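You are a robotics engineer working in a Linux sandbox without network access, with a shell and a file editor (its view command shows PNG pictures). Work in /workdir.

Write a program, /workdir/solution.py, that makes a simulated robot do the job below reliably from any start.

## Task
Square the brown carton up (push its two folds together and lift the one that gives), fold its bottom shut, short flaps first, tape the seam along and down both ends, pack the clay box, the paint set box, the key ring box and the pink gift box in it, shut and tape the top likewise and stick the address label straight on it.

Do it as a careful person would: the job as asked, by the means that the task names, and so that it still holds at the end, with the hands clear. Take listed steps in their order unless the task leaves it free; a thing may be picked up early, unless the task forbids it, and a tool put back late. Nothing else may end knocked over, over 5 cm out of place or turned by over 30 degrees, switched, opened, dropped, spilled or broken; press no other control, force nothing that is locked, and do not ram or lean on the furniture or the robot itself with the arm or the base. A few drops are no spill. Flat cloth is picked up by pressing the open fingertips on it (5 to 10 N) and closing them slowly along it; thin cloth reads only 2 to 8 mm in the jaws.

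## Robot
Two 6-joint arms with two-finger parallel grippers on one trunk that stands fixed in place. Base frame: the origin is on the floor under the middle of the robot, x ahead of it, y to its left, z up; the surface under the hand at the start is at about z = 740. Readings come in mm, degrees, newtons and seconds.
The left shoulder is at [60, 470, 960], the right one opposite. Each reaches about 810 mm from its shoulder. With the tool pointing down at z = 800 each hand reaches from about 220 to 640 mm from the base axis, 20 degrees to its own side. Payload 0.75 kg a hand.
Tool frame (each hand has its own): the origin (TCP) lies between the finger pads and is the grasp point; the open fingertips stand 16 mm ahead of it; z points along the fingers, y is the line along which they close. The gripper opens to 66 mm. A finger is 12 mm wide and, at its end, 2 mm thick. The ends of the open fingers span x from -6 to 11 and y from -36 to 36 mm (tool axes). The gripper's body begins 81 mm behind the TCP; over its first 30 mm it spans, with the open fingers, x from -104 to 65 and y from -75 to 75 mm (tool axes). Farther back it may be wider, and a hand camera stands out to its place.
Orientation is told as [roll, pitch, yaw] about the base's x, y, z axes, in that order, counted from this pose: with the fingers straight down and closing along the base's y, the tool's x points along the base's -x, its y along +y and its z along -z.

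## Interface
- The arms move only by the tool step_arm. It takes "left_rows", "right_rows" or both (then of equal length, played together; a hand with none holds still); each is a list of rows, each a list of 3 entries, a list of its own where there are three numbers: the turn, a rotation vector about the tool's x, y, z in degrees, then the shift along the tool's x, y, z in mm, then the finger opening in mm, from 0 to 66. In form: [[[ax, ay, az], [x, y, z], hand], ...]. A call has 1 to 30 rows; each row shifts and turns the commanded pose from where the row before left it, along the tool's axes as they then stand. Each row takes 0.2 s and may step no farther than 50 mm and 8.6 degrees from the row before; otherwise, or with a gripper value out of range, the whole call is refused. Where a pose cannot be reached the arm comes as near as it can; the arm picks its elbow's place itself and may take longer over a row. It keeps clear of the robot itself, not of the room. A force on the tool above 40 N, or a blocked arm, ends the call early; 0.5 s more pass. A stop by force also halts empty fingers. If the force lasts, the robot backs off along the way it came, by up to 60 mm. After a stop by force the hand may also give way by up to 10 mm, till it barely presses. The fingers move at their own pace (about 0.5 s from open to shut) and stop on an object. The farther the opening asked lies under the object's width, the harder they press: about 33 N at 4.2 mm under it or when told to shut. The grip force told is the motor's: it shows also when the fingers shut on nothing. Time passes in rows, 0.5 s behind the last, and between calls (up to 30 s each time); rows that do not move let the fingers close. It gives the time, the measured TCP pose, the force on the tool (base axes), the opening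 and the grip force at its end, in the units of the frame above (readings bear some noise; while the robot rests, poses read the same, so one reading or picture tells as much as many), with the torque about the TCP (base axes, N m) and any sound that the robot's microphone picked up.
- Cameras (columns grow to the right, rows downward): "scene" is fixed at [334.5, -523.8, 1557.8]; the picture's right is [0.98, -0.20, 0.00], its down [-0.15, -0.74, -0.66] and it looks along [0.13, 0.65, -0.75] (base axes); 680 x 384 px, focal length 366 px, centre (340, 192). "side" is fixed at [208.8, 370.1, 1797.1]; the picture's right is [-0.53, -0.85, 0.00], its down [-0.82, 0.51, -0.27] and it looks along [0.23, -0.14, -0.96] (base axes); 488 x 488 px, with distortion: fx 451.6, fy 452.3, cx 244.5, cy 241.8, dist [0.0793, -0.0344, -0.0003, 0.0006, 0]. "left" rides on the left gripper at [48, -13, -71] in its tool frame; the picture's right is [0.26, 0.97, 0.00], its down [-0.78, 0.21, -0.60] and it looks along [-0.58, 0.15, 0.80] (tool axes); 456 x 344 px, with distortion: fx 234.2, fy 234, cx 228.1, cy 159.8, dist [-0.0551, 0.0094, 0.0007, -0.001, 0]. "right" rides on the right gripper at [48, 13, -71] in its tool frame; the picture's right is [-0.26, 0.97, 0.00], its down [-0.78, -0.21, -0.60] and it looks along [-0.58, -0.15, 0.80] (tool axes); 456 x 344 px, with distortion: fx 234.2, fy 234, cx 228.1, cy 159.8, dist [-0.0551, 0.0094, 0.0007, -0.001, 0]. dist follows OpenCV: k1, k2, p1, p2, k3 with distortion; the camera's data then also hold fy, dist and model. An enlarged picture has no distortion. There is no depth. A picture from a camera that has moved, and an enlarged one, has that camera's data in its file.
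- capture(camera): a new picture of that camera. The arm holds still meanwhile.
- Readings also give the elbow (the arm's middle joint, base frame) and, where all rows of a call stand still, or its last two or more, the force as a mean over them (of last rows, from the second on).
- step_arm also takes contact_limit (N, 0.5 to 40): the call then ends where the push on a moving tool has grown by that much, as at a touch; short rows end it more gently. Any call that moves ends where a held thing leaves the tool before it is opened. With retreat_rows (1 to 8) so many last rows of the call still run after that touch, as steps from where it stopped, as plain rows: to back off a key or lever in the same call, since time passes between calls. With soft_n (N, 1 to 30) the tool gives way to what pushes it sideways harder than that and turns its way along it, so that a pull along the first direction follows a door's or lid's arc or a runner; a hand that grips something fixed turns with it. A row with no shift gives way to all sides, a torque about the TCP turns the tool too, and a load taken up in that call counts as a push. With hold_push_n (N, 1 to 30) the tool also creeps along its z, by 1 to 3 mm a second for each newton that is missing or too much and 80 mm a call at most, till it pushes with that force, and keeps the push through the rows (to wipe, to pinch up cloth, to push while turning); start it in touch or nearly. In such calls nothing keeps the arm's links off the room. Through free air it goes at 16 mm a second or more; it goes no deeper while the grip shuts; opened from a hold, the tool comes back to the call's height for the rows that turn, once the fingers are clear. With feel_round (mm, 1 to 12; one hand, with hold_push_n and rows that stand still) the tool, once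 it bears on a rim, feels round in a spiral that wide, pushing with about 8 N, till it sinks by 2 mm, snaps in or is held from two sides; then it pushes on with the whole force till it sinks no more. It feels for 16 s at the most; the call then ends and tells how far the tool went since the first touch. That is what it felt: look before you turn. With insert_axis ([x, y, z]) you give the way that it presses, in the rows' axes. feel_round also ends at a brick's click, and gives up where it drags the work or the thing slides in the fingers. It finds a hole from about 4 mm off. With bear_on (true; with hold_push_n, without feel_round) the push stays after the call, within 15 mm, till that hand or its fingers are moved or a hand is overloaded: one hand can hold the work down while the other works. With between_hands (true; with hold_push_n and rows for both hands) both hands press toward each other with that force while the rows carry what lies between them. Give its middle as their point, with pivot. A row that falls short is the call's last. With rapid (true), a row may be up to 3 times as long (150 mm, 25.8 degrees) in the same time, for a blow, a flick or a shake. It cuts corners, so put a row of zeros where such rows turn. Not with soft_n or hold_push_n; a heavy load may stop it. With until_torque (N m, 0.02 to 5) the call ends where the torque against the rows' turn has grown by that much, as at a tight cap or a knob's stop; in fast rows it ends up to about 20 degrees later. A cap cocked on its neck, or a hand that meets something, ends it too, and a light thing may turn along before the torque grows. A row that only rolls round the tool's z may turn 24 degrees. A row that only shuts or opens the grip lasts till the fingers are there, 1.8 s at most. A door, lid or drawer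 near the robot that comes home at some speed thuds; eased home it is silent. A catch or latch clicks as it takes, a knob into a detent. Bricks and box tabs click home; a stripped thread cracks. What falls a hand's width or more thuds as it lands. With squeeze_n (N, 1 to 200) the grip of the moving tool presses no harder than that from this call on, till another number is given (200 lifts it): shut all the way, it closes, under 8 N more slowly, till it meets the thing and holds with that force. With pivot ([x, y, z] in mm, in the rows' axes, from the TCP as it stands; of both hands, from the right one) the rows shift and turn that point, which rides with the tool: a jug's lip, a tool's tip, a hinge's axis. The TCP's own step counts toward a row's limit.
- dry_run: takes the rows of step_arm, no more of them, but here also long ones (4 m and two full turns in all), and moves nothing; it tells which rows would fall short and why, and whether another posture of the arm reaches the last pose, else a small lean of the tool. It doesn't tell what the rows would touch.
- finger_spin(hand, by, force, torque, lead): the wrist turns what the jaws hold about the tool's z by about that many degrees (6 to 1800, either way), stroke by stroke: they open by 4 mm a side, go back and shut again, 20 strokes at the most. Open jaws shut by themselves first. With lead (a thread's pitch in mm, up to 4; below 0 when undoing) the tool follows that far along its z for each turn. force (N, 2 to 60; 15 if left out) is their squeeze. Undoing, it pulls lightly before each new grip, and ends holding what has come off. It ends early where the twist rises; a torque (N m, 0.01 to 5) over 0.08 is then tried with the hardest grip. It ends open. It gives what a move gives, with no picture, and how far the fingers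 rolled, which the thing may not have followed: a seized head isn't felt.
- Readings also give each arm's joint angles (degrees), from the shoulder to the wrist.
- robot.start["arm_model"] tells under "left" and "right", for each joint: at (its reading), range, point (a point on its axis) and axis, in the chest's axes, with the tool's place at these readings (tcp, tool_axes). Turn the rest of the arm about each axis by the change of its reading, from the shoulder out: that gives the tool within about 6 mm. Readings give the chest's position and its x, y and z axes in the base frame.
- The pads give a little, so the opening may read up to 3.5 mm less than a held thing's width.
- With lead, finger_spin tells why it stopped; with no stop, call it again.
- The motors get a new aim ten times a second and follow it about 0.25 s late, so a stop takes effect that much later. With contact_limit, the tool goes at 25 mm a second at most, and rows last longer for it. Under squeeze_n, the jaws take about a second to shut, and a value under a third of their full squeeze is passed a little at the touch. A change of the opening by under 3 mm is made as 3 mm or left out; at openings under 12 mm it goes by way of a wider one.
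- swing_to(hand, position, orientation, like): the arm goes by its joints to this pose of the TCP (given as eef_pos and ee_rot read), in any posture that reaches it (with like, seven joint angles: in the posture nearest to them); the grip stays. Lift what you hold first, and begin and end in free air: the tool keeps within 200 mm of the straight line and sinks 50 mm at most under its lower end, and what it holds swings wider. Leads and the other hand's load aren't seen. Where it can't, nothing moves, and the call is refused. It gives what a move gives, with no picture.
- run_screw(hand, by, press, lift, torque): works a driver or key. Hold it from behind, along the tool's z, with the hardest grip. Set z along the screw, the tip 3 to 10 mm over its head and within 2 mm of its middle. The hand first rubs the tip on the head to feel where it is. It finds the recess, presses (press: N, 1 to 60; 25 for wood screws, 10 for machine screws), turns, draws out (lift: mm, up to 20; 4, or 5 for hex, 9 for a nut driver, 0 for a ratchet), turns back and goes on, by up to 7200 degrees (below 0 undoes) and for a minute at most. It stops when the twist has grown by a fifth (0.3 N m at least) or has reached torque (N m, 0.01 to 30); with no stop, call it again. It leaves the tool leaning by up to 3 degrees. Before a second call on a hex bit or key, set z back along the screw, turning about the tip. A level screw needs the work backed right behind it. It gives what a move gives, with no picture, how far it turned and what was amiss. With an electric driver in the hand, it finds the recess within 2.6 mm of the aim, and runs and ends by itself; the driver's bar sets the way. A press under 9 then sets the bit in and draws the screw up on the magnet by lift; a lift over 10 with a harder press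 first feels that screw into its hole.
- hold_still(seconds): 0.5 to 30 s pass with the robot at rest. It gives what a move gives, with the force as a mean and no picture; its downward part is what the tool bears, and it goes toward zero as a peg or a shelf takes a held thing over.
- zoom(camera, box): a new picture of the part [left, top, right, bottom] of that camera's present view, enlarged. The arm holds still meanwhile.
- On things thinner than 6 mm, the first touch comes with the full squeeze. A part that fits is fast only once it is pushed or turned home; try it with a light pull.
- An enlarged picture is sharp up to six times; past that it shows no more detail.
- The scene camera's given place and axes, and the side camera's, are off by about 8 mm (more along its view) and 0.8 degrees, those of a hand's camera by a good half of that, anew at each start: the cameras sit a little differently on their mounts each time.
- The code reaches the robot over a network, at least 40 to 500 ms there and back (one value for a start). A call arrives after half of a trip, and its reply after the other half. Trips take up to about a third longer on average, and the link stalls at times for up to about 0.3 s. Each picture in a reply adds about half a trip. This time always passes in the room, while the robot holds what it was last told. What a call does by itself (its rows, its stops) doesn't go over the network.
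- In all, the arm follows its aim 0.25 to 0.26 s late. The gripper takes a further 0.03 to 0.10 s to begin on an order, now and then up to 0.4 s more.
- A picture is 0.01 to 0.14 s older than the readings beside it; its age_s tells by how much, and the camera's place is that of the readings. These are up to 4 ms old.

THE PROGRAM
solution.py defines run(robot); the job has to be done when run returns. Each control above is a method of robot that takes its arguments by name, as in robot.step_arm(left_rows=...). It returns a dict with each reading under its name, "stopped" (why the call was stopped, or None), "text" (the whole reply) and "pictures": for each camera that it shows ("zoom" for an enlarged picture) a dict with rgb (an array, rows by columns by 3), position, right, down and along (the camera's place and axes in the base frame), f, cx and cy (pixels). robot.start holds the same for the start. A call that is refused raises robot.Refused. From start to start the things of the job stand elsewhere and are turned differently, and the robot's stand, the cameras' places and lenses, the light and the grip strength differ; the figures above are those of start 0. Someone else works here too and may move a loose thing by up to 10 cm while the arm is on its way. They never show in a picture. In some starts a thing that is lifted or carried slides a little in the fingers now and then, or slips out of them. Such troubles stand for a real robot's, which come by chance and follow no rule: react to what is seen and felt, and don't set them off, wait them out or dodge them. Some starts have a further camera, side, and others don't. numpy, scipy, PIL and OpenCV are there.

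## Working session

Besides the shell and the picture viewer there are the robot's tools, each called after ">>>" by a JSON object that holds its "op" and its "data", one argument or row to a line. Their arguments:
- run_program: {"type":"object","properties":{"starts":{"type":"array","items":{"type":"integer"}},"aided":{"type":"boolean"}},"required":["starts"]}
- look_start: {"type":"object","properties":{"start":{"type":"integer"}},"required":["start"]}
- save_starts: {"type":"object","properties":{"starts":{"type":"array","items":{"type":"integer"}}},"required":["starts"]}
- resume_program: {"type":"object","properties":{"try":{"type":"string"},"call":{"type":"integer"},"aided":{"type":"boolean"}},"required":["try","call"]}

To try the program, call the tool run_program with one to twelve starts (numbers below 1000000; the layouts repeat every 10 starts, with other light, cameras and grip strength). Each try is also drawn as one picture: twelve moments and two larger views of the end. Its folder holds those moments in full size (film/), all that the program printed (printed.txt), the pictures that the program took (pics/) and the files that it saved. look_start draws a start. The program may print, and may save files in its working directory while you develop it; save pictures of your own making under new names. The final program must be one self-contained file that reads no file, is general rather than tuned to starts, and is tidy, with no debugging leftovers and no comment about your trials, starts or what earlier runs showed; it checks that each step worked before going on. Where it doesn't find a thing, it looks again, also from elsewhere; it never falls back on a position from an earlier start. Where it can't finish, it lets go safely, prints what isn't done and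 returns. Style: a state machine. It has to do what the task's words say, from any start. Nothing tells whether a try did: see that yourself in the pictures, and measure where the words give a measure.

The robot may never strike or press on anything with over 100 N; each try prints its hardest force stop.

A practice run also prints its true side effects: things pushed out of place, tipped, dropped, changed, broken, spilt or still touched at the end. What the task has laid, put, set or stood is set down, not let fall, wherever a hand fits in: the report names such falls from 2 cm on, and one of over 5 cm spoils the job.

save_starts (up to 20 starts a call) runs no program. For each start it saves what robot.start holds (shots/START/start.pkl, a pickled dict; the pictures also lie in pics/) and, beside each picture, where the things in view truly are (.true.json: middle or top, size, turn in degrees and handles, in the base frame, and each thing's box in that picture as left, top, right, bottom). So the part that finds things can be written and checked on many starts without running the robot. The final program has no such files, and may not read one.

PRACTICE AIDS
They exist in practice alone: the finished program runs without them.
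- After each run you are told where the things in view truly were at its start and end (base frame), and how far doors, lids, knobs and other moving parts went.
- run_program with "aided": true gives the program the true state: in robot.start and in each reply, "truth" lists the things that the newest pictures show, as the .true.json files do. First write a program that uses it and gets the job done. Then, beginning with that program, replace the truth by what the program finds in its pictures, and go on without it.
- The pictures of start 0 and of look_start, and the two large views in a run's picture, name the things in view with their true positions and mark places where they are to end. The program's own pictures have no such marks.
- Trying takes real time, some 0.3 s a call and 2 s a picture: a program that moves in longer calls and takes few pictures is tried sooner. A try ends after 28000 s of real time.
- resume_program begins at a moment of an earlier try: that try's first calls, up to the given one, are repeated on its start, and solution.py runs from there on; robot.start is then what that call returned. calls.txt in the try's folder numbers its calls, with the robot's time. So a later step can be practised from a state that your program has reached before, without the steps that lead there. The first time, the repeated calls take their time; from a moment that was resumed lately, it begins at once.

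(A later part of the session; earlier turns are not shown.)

```bash
cd /workdir; ls runs | tail -20; wc -l dev/src/*
```

```text
116_start86
116_start87
116_start88
116_start89
117_start86
118_start85
119_start85
120_start85
121_start105
121_start108
121_start90
121_start91
121_start92
121_start93
121_start94
121_start95
121_start96
121_start97
121_start98
121_start99
  176 dev/src/a_geo.py
  211 dev/src/b_arm.py
  111 dev/src/c_plan.py
  395 dev/src/d_see.py
  166 dev/src/e_rig.py
  151 dev/src/f_hands.py
  791 dev/src/g_job.py
    4 dev/src/z_run.py
 2005 total
```

```bash
cd /workdir; cat dev/src/g_job.py
```

```text
# ----------------------------------------------------------------------------------------------------- the job

GOALS = SQUARED, BOTTOM, PACKED, TOP, LABELLED = ('square the carton up', 'shut and tape its bottom', 'pack the boxes',
                                                  'shut and tape its top', 'stick the label on')
CARTON = 'carton'
BOXES = (CLAY, PAINT, KEYS, GIFT)
SLOTS = {CLAY: (34, 7, 8), PAINT: (-33, 7, -8), GIFT: (32, 39, 0), KEYS: (-28, 35, 0)}  # aside, floor, the hand's tilt
FIRST_FOLD_PUSH, FOLD_PUSH = 9.5, 3  # at which a long flap gives
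WALL_PUSH = 5.6  # with which the tape is pressed on to the end walls
GIVING = (0, .5, 2, 4.5, 7.5), (0, 2.7, 8.7, 16.3, 23.5)  # how far the gun prises the jaws open, and turns in them
LABEL_ASIDE = -18  # from the seam
SIGHTS = ((120, 40, 90), (180, 40, 120), (200, 40, -120), (60, 55, 30), (100, 40, -90), (140, 40, -60),
          (140, 40, -30), (80, 40, 90), (80, 40, 120))  # bearing, slope and spin of the left camera in calibrating


def check(condition, complaint):
    if not condition:
        raise Trouble(complaint)


class Job(Rig):
    """Each state does one step, checks it and returns the next state."""

    def __init__(self, robot):
        super().__init__(robot)
        self.carton = None
        self.or_else = ()  # how the carton lies if it has not been stood up
        self.place = {}  # of the things: x, y, heading, height
        self.tries = 0  # how often the present step has failed
        self.aside = 0  # how far from the middle of the folds the hands take the flat carton
        self.table_error = np.zeros(2)  # how much too high each hand takes the table to be
        self.front = None  # the table reaches at least this near to the robot
        self.home = None  # where the tape gun belongs
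        self.grasp = None  # of the tape gun, while it is held
        self.snug = None  # the jaws' opening while the gun hangs straight
        self.taped = set()  # the carton's stances in which the gun has been over it
        self.label_error = None  # how far the label in the hand is shifted and turned
        self.resumption = None  # the state to go on with after a mishap
        self.unpacked = list(BOXES)
        self.done = set()
        self.state = self.calibrate

    # ---- knowing where things are

    def expect(self, carton, *or_else):
        self.carton, self.or_else = carton, or_else
        self.obstacles[CARTON] = carton.block

    def note(self, name, x):
        self.place[name] = x
        self.obstacles[name] = room_taken(name, x)

    def find(self, name, side, near, reach, views=(), distance=330):
        """Find a thing in the views given; look again from other sides until it is plain to see."""
        views = list(views)
        for bearing, slope in ((180, 85), (200, 55), (140, 60), (250, 65), (100, 70), (None, None)):
            if views:
                result = locate(views, name, near, reach)
                if result.share > np.interp(len(views), (2, 6), (.6, .45)) and result.count > 45 and result.doubt[:2].max() < 2:
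                    return self.note(name, result.x)
                if result.share > .4:
                    near = result.x
            if slope:
                views += self.look(side, vec(*near[:2], KINDS[name].height), bearing * -MIRROR[side], slope, distance)
        raise Trouble(f'the {name} is not to be seen')

    def see_carton(self, *others, sides=SIDES):
        """Measure the carton, which is as expected or like one of the others, though perhaps shifted."""
        guesses, views = (self.carton, *others, *self.or_else), []
        middle = self.carton.block.centre + Z * self.carton.block.half[2] / 2
        for bearing, slope, enough in ((125, 62, .53), (170, 50, .47), (85, 50, .42)):
            for side in sides:
                views += self.look(side, middle, bearing * -MIRROR[side], slope, 390)
            views += self.close_ups(middle, 520)
            results = {stance: locate_carton(views, [guess for guess in guesses if guess.stance == stance])
                       for stance in {guess.stance for guess in guesses}}
            stance, result = max(results.items(), key=lambda item: item[1].share + .05 * (item[0] == self.carton.stance))
            if result.share > enough and result.doubt[:2].max() < 2:
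                self.expect(Carton(stance, *result.x))
                return self.carton
        raise Trouble('the carton is not to be seen')

    # ---- getting ready

    def calibrate(self):
        self.obstacles = {'things': Block((500, 0, TABLE + 40), (500, 1300, 90))}
        self.park(*SIDES)
        views = [self.picture(name) for name in self.fixed]
        ahead = (SHOULDER[LEFT] + SHOULDER[RIGHT]) / 2 + vec(370, 100, 0)
        x = search(views, lying_carton, [vec(*ahead[:2], a, 2) for a in range(60, 121, 6)], kraft, 160, 13)
        x = fit(views, lying_carton, x, (30, 30, 8, .01), kraft, (20, 12, 8, 6)).x
        middle = Carton(LYING, *x).block.centre
        views = self.close_ups(middle, 520)
        for side in SIDES:
            m = -MIRROR[side]
            for bearing, slope, spin in SIGHTS:
                try:
                    self.go(side, self.viewpoint(side, middle + Y * 15 * m, bearing * m, slope, spin * m, 400))
                except Unreachable:
                    continue
                views.append(self.picture(side))
            self.park(side)
        result = self.fit_errors(views, x)
        check(result.share > .75, 'the pictures of the flat carton do not agree')
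        self.expect(Carton(LYING, *result.x[:3], 2))
        return self.survey

    def survey(self):
        for side, names, y in ((LEFT, BOXES + (BOARD,), 420), (RIGHT, (LABEL, GUN), -340)):
            middle = vec(self.carton.centre[0] + 20, y, TABLE + 30)
            views = []
            for along, bearing in ((-70, 180), (70, 180), (0, 230)):
                views += self.look(side, middle + Y * along, bearing * -MIRROR[side], 85 - abs(bearing - 180) / 2, 370)
            for name in names:
                self.find(name, side, middle - X * 60 * (name == GUN), 190, views)
            self.park(side)
        del self.obstacles['things']
        self.front = max(self.place[GUN][0] - 101, self.carton.centre[0] - 130)
        self.home = self.place[GUN]
        return self.slide

    # ---- squaring up

    def elbow_room(self, pairs):
        blocks = [block for name, block in self.obstacles.items() if name not in (CARTON, GUN)]
        return min(clearance(pose, blocks) for pair in pairs for pose in pair)

    def opened_place(self, aside):
        """Where the carton is to lie once it is open."""
        places = [Carton(LYING, max(395, self.front + 90), self.place[LABEL][1] + dy, 90, 2) for dy in range(270, 229, -8)]
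        return max(places, key=lambda place: min(14, self.elbow_room(chisels(place, a, aside) for a in (60, 100))))

    def room_to_open(self, flat, goal, aside):
        """How far the card and both hands stay from all else if the carton is squared up from this place."""
        rim = flat.block.centre + lattice(-flat.block.half, flat.block.half, 25) @ flat.block.R.T
        return min([self.elbow_room(opening_path(flat, goal, aside, (2, 20, 35)) + [chisels(flat, 2, aside, 7)])]
                   + [block.distance(rim).min() + 4 for block in self.blocks(but=(CARTON, GUN))[1:]])

    def slide(self):
        """Drag the flat carton to where both hands have room at its folds."""
        flat = self.see_carton(*[self.carton.folded(skew=skew) for skew in (2, 25, 50, 75)])
        if flat.skew > 56:
            return self.stand_up
        opened = {aside: self.opened_place(aside) for aside in (0, -15, -30)}

        def room(place, aside):
            return self.room_to_open(place, opened[aside], aside)

        self.aside = max(opened, key=lambda aside: min(room(flat, aside), 10) + aside / 30)
        if room(flat, self.aside) > 5 or flat.skew > 18:
            return self.square
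        places = [(Carton(LYING, x, flat.centre[1] + dy, turn, 2), aside) for aside in (0, -30) for turn in (82, 90, 98)
                  for x in np.arange(max(345, self.front + 30), flat.centre[0] + 15, 12) for dy in range(-36, 37, 9)]
        goal, aside = max(places, key=lambda place: min(room(*place), 16)
                          - norm((place[0].numbers - flat.numbers)[:3] * (1, 1, 2)) / 60)
        if room(goal, aside) < room(flat, self.aside) + 3:
            return self.square
        for side, pose in zip(SIDES, pressers(flat, 0, 60)):
            self.go(side, pose)
        self.move_both(pressers(flat, 0, 8), pressers(flat, 10), step=8)
        self.move_both(pressers(flat.toward(goal, .1), 10, 0, flat), pressers(goal, 10, 0, flat), step=5, turn=1)
        self.move_both(pressers(goal, 0, 3), pressers(goal, 0, 60), step=12)
        self.expect(goal)
        return self.slide

    def chisel_edges(self):
        return np.array([self.arm[side].point(edge) for side, edge in zip(SIDES, CHISEL_EDGES)])

    def part_walls(self):
        """Start the flat carton opening. Its walls part only if the fingertips bear at the height of the hinges."""
        flat, aside = self.carton, self.aside

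        def span():
            return norm(np.subtract(*self.chisel_edges()))

        def let_go(complaint):
            self.move_both(chisels(flat, 2, aside, 2, lifts, 0), chisels(flat, 2, aside, 7, lifts + 60, 0), step=8)
            raise Trouble(complaint)

        self.move_both(chisels(flat, 2, aside, 7, (8, 2), 0), step=12)
        self.move_both(chisels(flat, 2, aside, 7, (-4, -12), 0), step=2.5)
        self.table_error = self.chisel_edges()[:, 2] - TABLE - (1.9, .5)
        lifts = self.table_error + (0, (-.4, -1.6, .8)[self.tries % 3])
        self.move_both(chisels(flat, 2, aside, 7, lifts + (2, 3), 0), chisels(flat, 2, aside, 6, lifts, 0), step=3)
        self.settle(*SIDES, within=1)
        self.move_both(chisels(flat, 2, aside, -2.5, lifts, 0), chisels(flat, 2, aside, -2.5, lifts, .3), step=2)
        if span() < LENGTH + WIDTH - 7:
            let_go('a fingertip has missed its fold')
        effort = min(1.4, 1.2 + self.tries / 10)
        self.move_both(chisels(flat, 2, aside, 0, lifts, effort))
        closed = span()
        self.move_both(*[chisels(flat, angle, aside, 0, lifts, np.interp(angle, (10, 21), (effort, 1)))
                         for angle in (2.5, 3, 3.5, *range(4, 22))])
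        if closed < LENGTH + WIDTH - 12 or not 3 < closed - span() < 16:
            self.move_both(*[chisels(flat, angle, aside, 0, lifts, .3 + angle / 60) for angle in range(20, 1, -2)])
            let_go('the walls did not part')

    def square(self):
        """Push the folds together, lift the one that gives, and bend the walls past square so that they stay open."""
        flat, goal, aside = self.carton, self.opened_place(self.aside), self.aside
        first = flat.skew if flat.skew > 7 else 2
        for side, pose in zip(SIDES, chisels(flat, first, aside, 7, (60, 60), 0)):
            self.go(side, pose)
        if first == 2:
            self.part_walls()
        else:
            lifts = self.table_error + (0, first / 20)
            self.move_both(chisels(flat, first, aside, 7, lifts, 0), step=8)
            self.settle(*SIDES)
            self.move_both(chisels(flat, first, aside, -2, lifts, .3), step=2)
        self.move_both(*opening_path(flat, goal, aside, np.arange(max(first, 20) + 2, 102, 2.5), self.table_error))
        self.shift(LEFT, goal.t * 12 + Z * 12, goal.t * 30 + Z * 60, goal.t * 70 + Z * 70, step=12)
        self.move(RIGHT, *[chisels(goal, angle, aside)[1] for angle in (*range(104, 133, 4), *range(128, 99, -4))])
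        self.move(RIGHT, *[chisels(goal, angle, aside, 2, (0, -3), 0)[1] for angle in range(96, 71, -3)], step=4)
        self.shift(RIGHT, Z * 50 - goal.t * 40)
        self.expect(goal.folded(skew=74))
        return self.slide

    def stand_up(self):
        """Pinch the top wall by its bottom flap and tip the tube on end, bottom up."""
        lying = self.carton
        goal = Carton(UPTURNED, max(385, self.front + 60), 32, 108, lying.skew)
        start = lying.point(70 - WIDTH * cos(lying.skew), -47, TABLE + CARD + WIDTH * sin(lying.skew) + CARD / 2)
        end = goal.point(70 - WIDTH / 2 * cos(goal.skew), WIDTH / 2 * sin(goal.skew) + CARD / 2, goal.short_hinge - 1)

        def hand(point, pitch, jaw, carton=lying):
            return placed(point, axes_zx(carton.w * cos(pitch) - Z * sin(pitch), carton.t), jaw)

        self.park(RIGHT)
        self.go(LEFT, hand(start - lying.w * 110 + Z * 60, 18, 44))
        self.move(LEFT, *[hand(start - lying.w * back, pitch, 44) for back, pitch in ((95, 18), (22, 15), (0, 7))], step=12)
        self.grip(LEFT, 0)
        check(1 < self.left.opening < 8, 'the wall is not between the fingers')
        self.expect(goal, lying, lying.folded(skew=35))
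        path = []
        for share in np.linspace(0, 1, 18):
            pitch = 7 + 83 * share
            point = (start + (end - start) * share) * (1, 1, 0) + Z * (TABLE + 14 + 172 * sin(pitch) + 150 * cos(pitch))
            path.append(hand(point, pitch, 0, lying.toward(goal, share)))
        self.move(LEFT, *path, step=12, turn=4)
        self.move(LEFT, hand(end, 90, 0, goal), step=4)
        self.grip(LEFT, 24)
        self.move(LEFT, hand(end + Z * 40, 90, 24, goal),
                  placed(end + Z * 100 + goal.t * 20, axes_zx(leaning(goal.t, 20), goal.t)), step=10)
        return self.true_up

    def true_up(self):
        """Twist the skewed tube past square, so that it springs back to nearly square."""
        carton = self.see_carton(self.carton.folded(skew=84))
        if carton.stance == LYING:
            return self.slide
        if carton.skew > 81:
            self.done.add(SQUARED)
            return self.crease
        for side, pose in zip(SIDES, end_holders(carton, carton.skew, 36)):
            self.go(side, raised(side, pose, 105))
        self.move_both([pose.shifted(Z * 60) for pose in end_holders(carton, carton.skew, 36)],
                       end_holders(carton, carton.skew, 36), *[end_holders(carton, carton.skew, 0)] * 3, step=12)
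        check(all(1 < arm.opening < 8 for arm in self.arm.values()), 'an end wall is not between the fingers')
        self.move_both(end_holders(carton, 120 if carton.skew < 77 else 128, 0), end_holders(carton, 90, 0), turn=3)
        out = [pose.shifted(Z * 60) for pose in end_holders(carton, 90, 36)]
        self.move_both(*[end_holders(carton, 90, 36)] * 3, out, [raised(*hand, 45) for hand in zip(SIDES, out)], step=12)
        self.expect(carton.folded(skew=84))
        return self.true_up

    # ---- folding an end shut

    def taping_place(self):
        """Where the right arm stretches alike to both ends, so far from the label feeder that the gun's roll passes it."""
        for shift in range(0, 40, 3):
            along = vec(-.8, .6) * (5 + shift / 2) * (self.carton.stance == UPRIGHT)
< truncated lines 272-498 >
...  carton = self.carton
        self.roll((-97, 22, 0), (-97, 9, 0, -Z * 8), step=3)
        height = self.roller_height()
        self.roll((-97, height, 0, -Z * 12), (-14, height, 0, -Z * 12), step=5)
        self.shift(LEFT, ZERO, Z * 30, carton.t * 85)
        self.see_grasp(self.see_seam(-12))
        carton = self.carton
        self.shift(LEFT, Z * 30 + carton.w * 170 - carton.t * 85)
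        self.roll((0, height, 0, -Z * 12), (110, height, 27, -Z * 12), step=5)
        self.roll(*[(105, height, 48 - 2 * push, -Z * push) for push in np.arange(9.5, 4, -.7)])
        self.go(LEFT, top_holder(carton, 35).shifted(carton.w * 40))
        self.move(LEFT, top_holder(carton, 8))
        self.move(LEFT, top_holder(carton, 2, 24), step=5)
        self.roll((104, 30, 45), (140, 30, 60))
        return self.tape_last_end

    def tape_last_end(self):
        self.press_wall(1, (-13, 72), (-47, 62))
        self.roll((144, 0, 54), (190, 45, 42, ZERO, -5), step=8)
        self.shift(LEFT, ZERO, Z * 50)
        self.park(LEFT)
        self.roll((150, 50, 10, ZERO, -8), step=20, turn=4)
        self.taped.add(self.carton.stance)
        return self.return_gun

    def return_gun(self):
        arm, home = self.right, self.home
        self.hold_gun(self.grasp._replace(give=0))
        path = self.gun_path(home, self.grasp, 2)[::-1]
        self.play({RIGHT: joint_path(arm, [arm.posture, GATES[-1]], 0, 30, 5)})
        self.swing(RIGHT, GATES[1])
        above = arm.solve(path[0].shifted(Z * 60), GUN_UP)
        self.play({RIGHT: joint_path(arm, [arm.posture, GUN_UP, above], 0, 30, 5)})
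        self.move(RIGHT, path[0], step=10)
        arm.load, arm.held, arm.spot = (.4, NIP), EMPTY, TIP
        self.move(RIGHT, *path[1:], step=12)
        arm.load, self.grasp = NO_LOAD, None
        self.note(GUN, home)
        self.grip(RIGHT, 50)
        self.shift(RIGHT, Z * 80)
        return self.inspect_tape

    def tape_gaps(self):
        """The number of spots along the seam and down the ends that are no warmer in colour than the card beside them."""
        carton = self.see_carton(self.carton.folded(100, 45, 100, 45))
        views = self.close_ups(carton.point(0, 0, carton.top), 400)
        for side, end in zip(SIDES, (1, -1)):
            views += self.look(side, carton.point(85 * end, 0, carton.top - 10), heading(carton.t * end - carton.w * .6), 45, 270)
        spots = [(carton.point(s, 0, carton.top), Z) for s in np.linspace(-100, 100, 12)]
        spots += [(carton.point(113.5 * end, 0, carton.top - down), carton.t * end) for end in (1, -1) for down in (14, 31, 48)]
        gaps = 0
        for spot, out in spots:
            across = spot + np.outer((-12, -7, 7, 12, -48, -40, 40, 48), carton.w)
            warm = [view.sample(warmth, view.project(across)) for view in views if unit(view.pose.p - spot) @ out > .25]
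            excess = [w[:4].mean() - np.median(w[4:]) for w in warm if np.isfinite(w).all()]
            gaps += bool(excess) and max(excess) < .05
        return gaps

    def inspect_tape(self):
        self.find(GUN, RIGHT, self.home, 130)
        check(not self.tape_gaps(), 'the tape has gaps')
        self.done.add(BOTTOM if self.carton.stance == UPTURNED else TOP)
        return self.flip if self.carton.stance == UPTURNED else self.fetch_label

    # ---- packing

    def flip(self):
        """Turn the carton over between the hands, in the air."""
        carton = self.see_carton()
        place = Carton(UPTURNED, max(392, self.front + 55), 32, carton.heading)
        low = TABLE + 77

        def check_hold():
            left, right = (arm.pose.p - arm.aim.p for arm in (self.left, self.right))
            check((right - left) @ carton.w < 13, 'the carton is not between the hands')

        self.take_between_hands(842, 0)
        self.move_both(flippers(carton, 870, 0, 20), flippers(place, 938, 0, 0), step=10, turn=3)
        check_hold()
        self.expect(Carton(UPRIGHT, *place.numbers[:3]))
        self.move_both(*[flippers(place, 938, turn, 0) for turn in (45, 90, 135, 180)], turn=5)
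        check_hold()
        self.move_both(flippers(place, 890, 180, 15), flippers(place, low + 13, 180, 27), step=10, turn=3)
        self.move_both(flippers(place, low, 180, 27), step=3)
        self.release_between_hands(low)
        return self.spread

    def spread(self):
        """Bend the long flaps outward, to make room for the hand."""
        if self.carton.stance == UPTURNED:
            return self.flip
        carton = self.see_carton(self.carton.folded(0, -55, 0, -55))
        if max(carton.flaps[1], carton.flaps[3]) < -40:
            return self.take_box
        for side, pose in zip(SIDES, spreaders(carton, 9, 105)):
            self.go(side, pose)
        self.move_both(spreaders(carton, 16, 60), step=12)
        self.move_both(*[spreaders(carton, angle, 52, np.clip(1 - angle / 4, 0, 7)) for angle in range(5, -121, -5)])
        self.move_both(*[spreaders(carton, angle) for angle in range(-110, -30, 10)])
        self.move_both([arm.aim.shifted(Z * 60) for arm in self.arm.values()])
        self.expect(carton.folded(0, -55, 0, -55))
        return self.spread

    def box_grip(self, name):
        """The pose from which to take a box across its width, with the most room for the fingers."""
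        (x, y, yaw, _), (length, width, height) = self.place[name], SIZES[name]
        on_board = self.obstacles[BOARD].distance(vec(x, y, TABLE + 4)) < 0
        top = vec(x, y, TABLE + 9 * on_board + height + 1)
        others = [self.obstacles[other] for other in self.obstacles if other not in (name, BOARD)]
        homeward = unit((SHOULDER[LEFT] + Y * 100 - top) * (1, 1, 0))
        ways = [rot(Z, yaw + turn) @ X for turn in range(0, 360, 90 if length == width else 180)]
        poses = [Pose(top, axes_zx(leaning(way, 12), way), min(66, width + 16)) for way in ways]
        poses = [pose for pose in poses if self.left.postures(pose.shifted(Z * 60), 1, 6)]
        check(poses, f'the {name} is out of reach')
        return max(poses, key=lambda pose: min(clearance(pose, others), 3) + pose.R[:, 0] @ homeward)

    def take_box(self):
        if not self.unpacked:
            self.done.add(PACKED)
            return self.true_up
        name = self.unpacked[0]
        self.park(RIGHT)
        self.find(name, LEFT, self.place[name], 130)
        pick = self.box_grip(name)
        self.go(LEFT, pick.shifted(Z * 70).having(jaw=66))
        self.move(LEFT, pick.shifted(Z * 34), step=10)
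        kind, found = KINDS[name], self.place[name]
        now = fit([self.picture(LEFT)], kind.at, found, (4, 4, 2, 1), kind.colour, (9, 5, 3, 3), step=3)
        if now.share < .4 or norm((now.x - found)[:2]) > 7:
            self.shift(LEFT, Z * 70)
            return self.take_box
        self.move(LEFT, pick.shifted((now.x - found)[:3] * (1, 1, 0)), step=6)
        self.settle(LEFT)
        self.grip(LEFT, 0)
        check(abs(self.left.opening - SIZES[name][1] + 1) < 5, f'the {name} is not between the fingers')
        self.left.held = np.array([(x, 0, 18, 34) for x in (-30, 0, 30)], float)
        del self.obstacles[name]
        self.shift(LEFT, Z * 60, step=10)
        return self.put_box

    def put_box(self):
        """The two long boxes go on the carton's floor, the two small ones on those; all keep clear of the short flaps."""
        name, carton = self.unpacked[0], self.carton
        (_, width, height), (aside, floor, tilt) = SIZES[name], SLOTS[name]
        put = Pose(carton.point(0, aside - .3 * tilt, TABLE + floor + height + 5 + .4 * abs(tilt)),
                   rot(carton.t, -tilt) @ axes_zx(leaning(carton.t, 12), carton.t), 0)
        self.go(LEFT, put.shifted(Z * (985 - put.p[2])))
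        self.move(LEFT, put.shifted(Z * 32))
        try:
            self.move(LEFT, put, step=5)
        except Stopped:
            check(self.left.pose.p[2] < put.p[2] + 26, f'the {name} does not go down')
        self.unpacked.pop(0)
        self.left.held = EMPTY
        self.grip(LEFT, width + 8)
        self.shift(LEFT, Z * 30 - carton.w * tilt / 2, Z * (930 - put.p[2]), step=12)
        self.see_carton(sides=(LEFT,))
        return self.take_box

    # ---- the label

    def fetch_label(self):
        carton = self.see_carton()
        self.find(LABEL, RIGHT, self.place[LABEL], 130)
        x, y, yaw, _ = self.place[LABEL]
        way = rot(Z, yaw) @ X
        pinch = label_holder(vec(x, y, KINDS[LABEL].height + 4) - way * 57, yaw, 30, 26)
        self.go(RIGHT, pinch.shifted(Z * 40 - way * 45), -1)
        self.move(RIGHT, pinch.shifted(Z * 10 - way * 30), step=10)
        self.settle(RIGHT)
        self.move(RIGHT, pinch, step=5)
        self.settle(RIGHT)
        self.grip(RIGHT, 0)
        self.shift(RIGHT, Z * 12 - way * 5, Z * 23 - way * 7, step=4)
        self.shift(RIGHT, Z * 25 - way * 18, Z * 50, step=6)
        return self.see_label

    def label_hand(self, s, height, jaw=0):
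        """The right hand's pose with the label's held edge at this place over the carton."""
        carton, (shift, twist) = self.carton, self.label_error
        return label_holder(carton.point(s, LABEL_ASIDE, carton.top + height) - shift, carton.heading - 180 - twist, 24, jaw)

    def see_label(self):
        """Measure how the label hangs from the fingers."""
        carton, self.label_error = self.carton, (ZERO, 0)
        self.move(RIGHT, self.label_hand(36, 110), self.label_hand(36, 95))
        self.settle(RIGHT)
        middle = carton.point(0, LABEL_ASIDE, carton.top + 60)
        views = self.look(LEFT, middle, 70, 60, 330) + self.close_ups(middle, 300)
        wanted = vec(*carton.point(36, LABEL_ASIDE, 0)[:2], carton.heading - 180, carton.top + 95, 15)
        starts = [wanted + np.eye(5)[2] * turn for turn in range(-24, 25, 8)]
        result = fit(views, hanging_label, search(views, hanging_label, starts, white, 24, 4), (8, 8, 8, 4, 6), white, step=5)
        check(result.share > .4, 'the label is not in the hand')
        self.label_error = (result.x - wanted)[[0, 1, 3]], (result.x - wanted)[2]
        self.move(RIGHT, self.label_hand(36, 72), step=6)
        self.settle(RIGHT)
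        return self.lay_label

    def lay_label(self):
        """Set the label's free edge on the carton, and lay the rest down after it."""
        stops = (38, 58), (44, 42), (50, 28), (53, 14), *[(54, 14, 14)] * 3
        self.move(RIGHT, *[self.label_hand(*stop) for stop in stops], step=5)
        out = -unit(self.right.aim.R[:, 2] * (1, 1, 0))
        self.shift(RIGHT, out * 22 + Z * 6, out * 10 + Z * 20, step=6)
        return self.press_label

    def press_label(self):
        """Dab the label down from end to end; a stroke would drag the carton along."""
        carton = self.carton
        R = axes_zy(leaning(rot(Z, 30) @ carton.t, 32), Z)

        def hand(s, height, push=0):
            return placed(carton.point(s, LABEL_ASIDE, carton.top + height), R, 0, -Z * push)

        if self.right.posture[4] > 0:
            self.go(RIGHT, hand(55, 70), -1)
        dabs = [hand(s, *stop) for s in np.linspace(46, -52, 7) for stop in ((9,), (1, 5), (1, 5), (9,))]
        way = [hand(55, 30), *dabs, hand(-30, 90)]
        for first in range(0, len(way), 10):
            self.move(RIGHT, *way[first:first + 10], step=17, turn=7)
        views = [self.picture(LEFT)] + self.close_ups(carton.point(0, 0, carton.top), 300)
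        wanted = vec(*carton.point(-3, LABEL_ASIDE, 0)[:2], carton.heading, carton.top)
        result = fit(views, KINDS[LABEL].at, wanted, (8, 8, 8, 2), white, step=5)
        if result.share > .5 and abs(result.x[2] - carton.heading) < 6:
            self.done.add(LABELLED)

    # ---- after a mishap

    def withdraw(self, side):
        """Open a hand that carries nothing, and draw it back until it has room."""
        arm = self.arm[side]
        self.grip(side, min(66, arm.opening + 20))
        for way in [Z * 10] + [Z * 8 - arm.aim.R[:, 2] * 30] * 4 + [Z * 30] * 4:
            if self.space(side, arm.jaw).room(arm.posture)[0] > 15:
                return
            if arm.postures(arm.aim.shifted(way), np.sign(arm.posture[4])):
                self.shift(side, way, step=8)

    def recover(self):
        """Get the hands clear, and go back to a state that begins with a look."""
        for side, name in ((RIGHT, GUN), (LEFT, self.unpacked and self.unpacked[0])):
            arm = self.arm[side]
            if arm.has_dropped:
                self.note(name, vec(*arm.pose.p[:2], *self.place[name][2:]))
                arm.load, arm.held, arm.spot, self.grasp = NO_LOAD, EMPTY, TIP, None
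        if len(self.left.held):
            self.shift(LEFT, Z * max(0, 985 - self.left.aim.p[2]), step=10)
            return self.put_box
        if self.grasp:
            if self.right.posture[4] < 0:
                s = (self.right.point(self.right.spot) - self.carton.centre) @ self.carton.t
                if s < -115:
                    self.rear_gun()
                self.shift(RIGHT, self.carton.t * 15 * (s > 110), Z * max(0, 45 - self.roller_height()), step=5)
            self.withdraw(LEFT)
            self.park(LEFT)
            return self.return_gun
        for side in (RIGHT, LEFT):
            self.withdraw(side)
        self.park(*SIDES)
        return self.resumption

    def let_go(self):
        """Set down what is still held, and leave the hands clear."""
        for side, arm in self.arm.items():
            with suppress(Trouble):
                if len(arm.held):
                    self.shift(side, Z * (TABLE + 20 - arm.aim.p[2]), step=5, contact_limit=12)
            with suppress(Trouble):
                self.withdraw(side)

    def run(self):
        back_to = {self.square: self.slide, self.stand_up: self.true_up, self.crease: self.true_up, self.flip: self.spread,
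                   self.put_box: self.take_box, self.see_label: self.fetch_label, self.lay_label: self.press_label}
        back_to.update(dict.fromkeys((self.realign, self.fetch_gun, self.tape_first_end, self.tape_seam,
                                      self.tape_last_end, self.return_gun, self.inspect_tape), self.shut))
        visits, failures = Counter(), Counter()
        while self.state:
            state, step = self.state, (self.state, len(self.done), len(self.unpacked))
            visits[step] += 1
            self.tries = failures[step]
            if self.tries > 4 or visits[step] > 14:
                self.let_go()
                break
            try:
                self.state = state()
            except Trouble as trouble:
                print(f'{state.__name__}: {trouble}')
                failures[step] += 1
                if state != self.recover:
                    self.resumption = back_to.get(state, state)
                self.state = self.recover
        undone = [goal for goal in GOALS if goal not in self.done]
        print('Not done: ' + '; '.join(undone) if undone else 'All done.')
```

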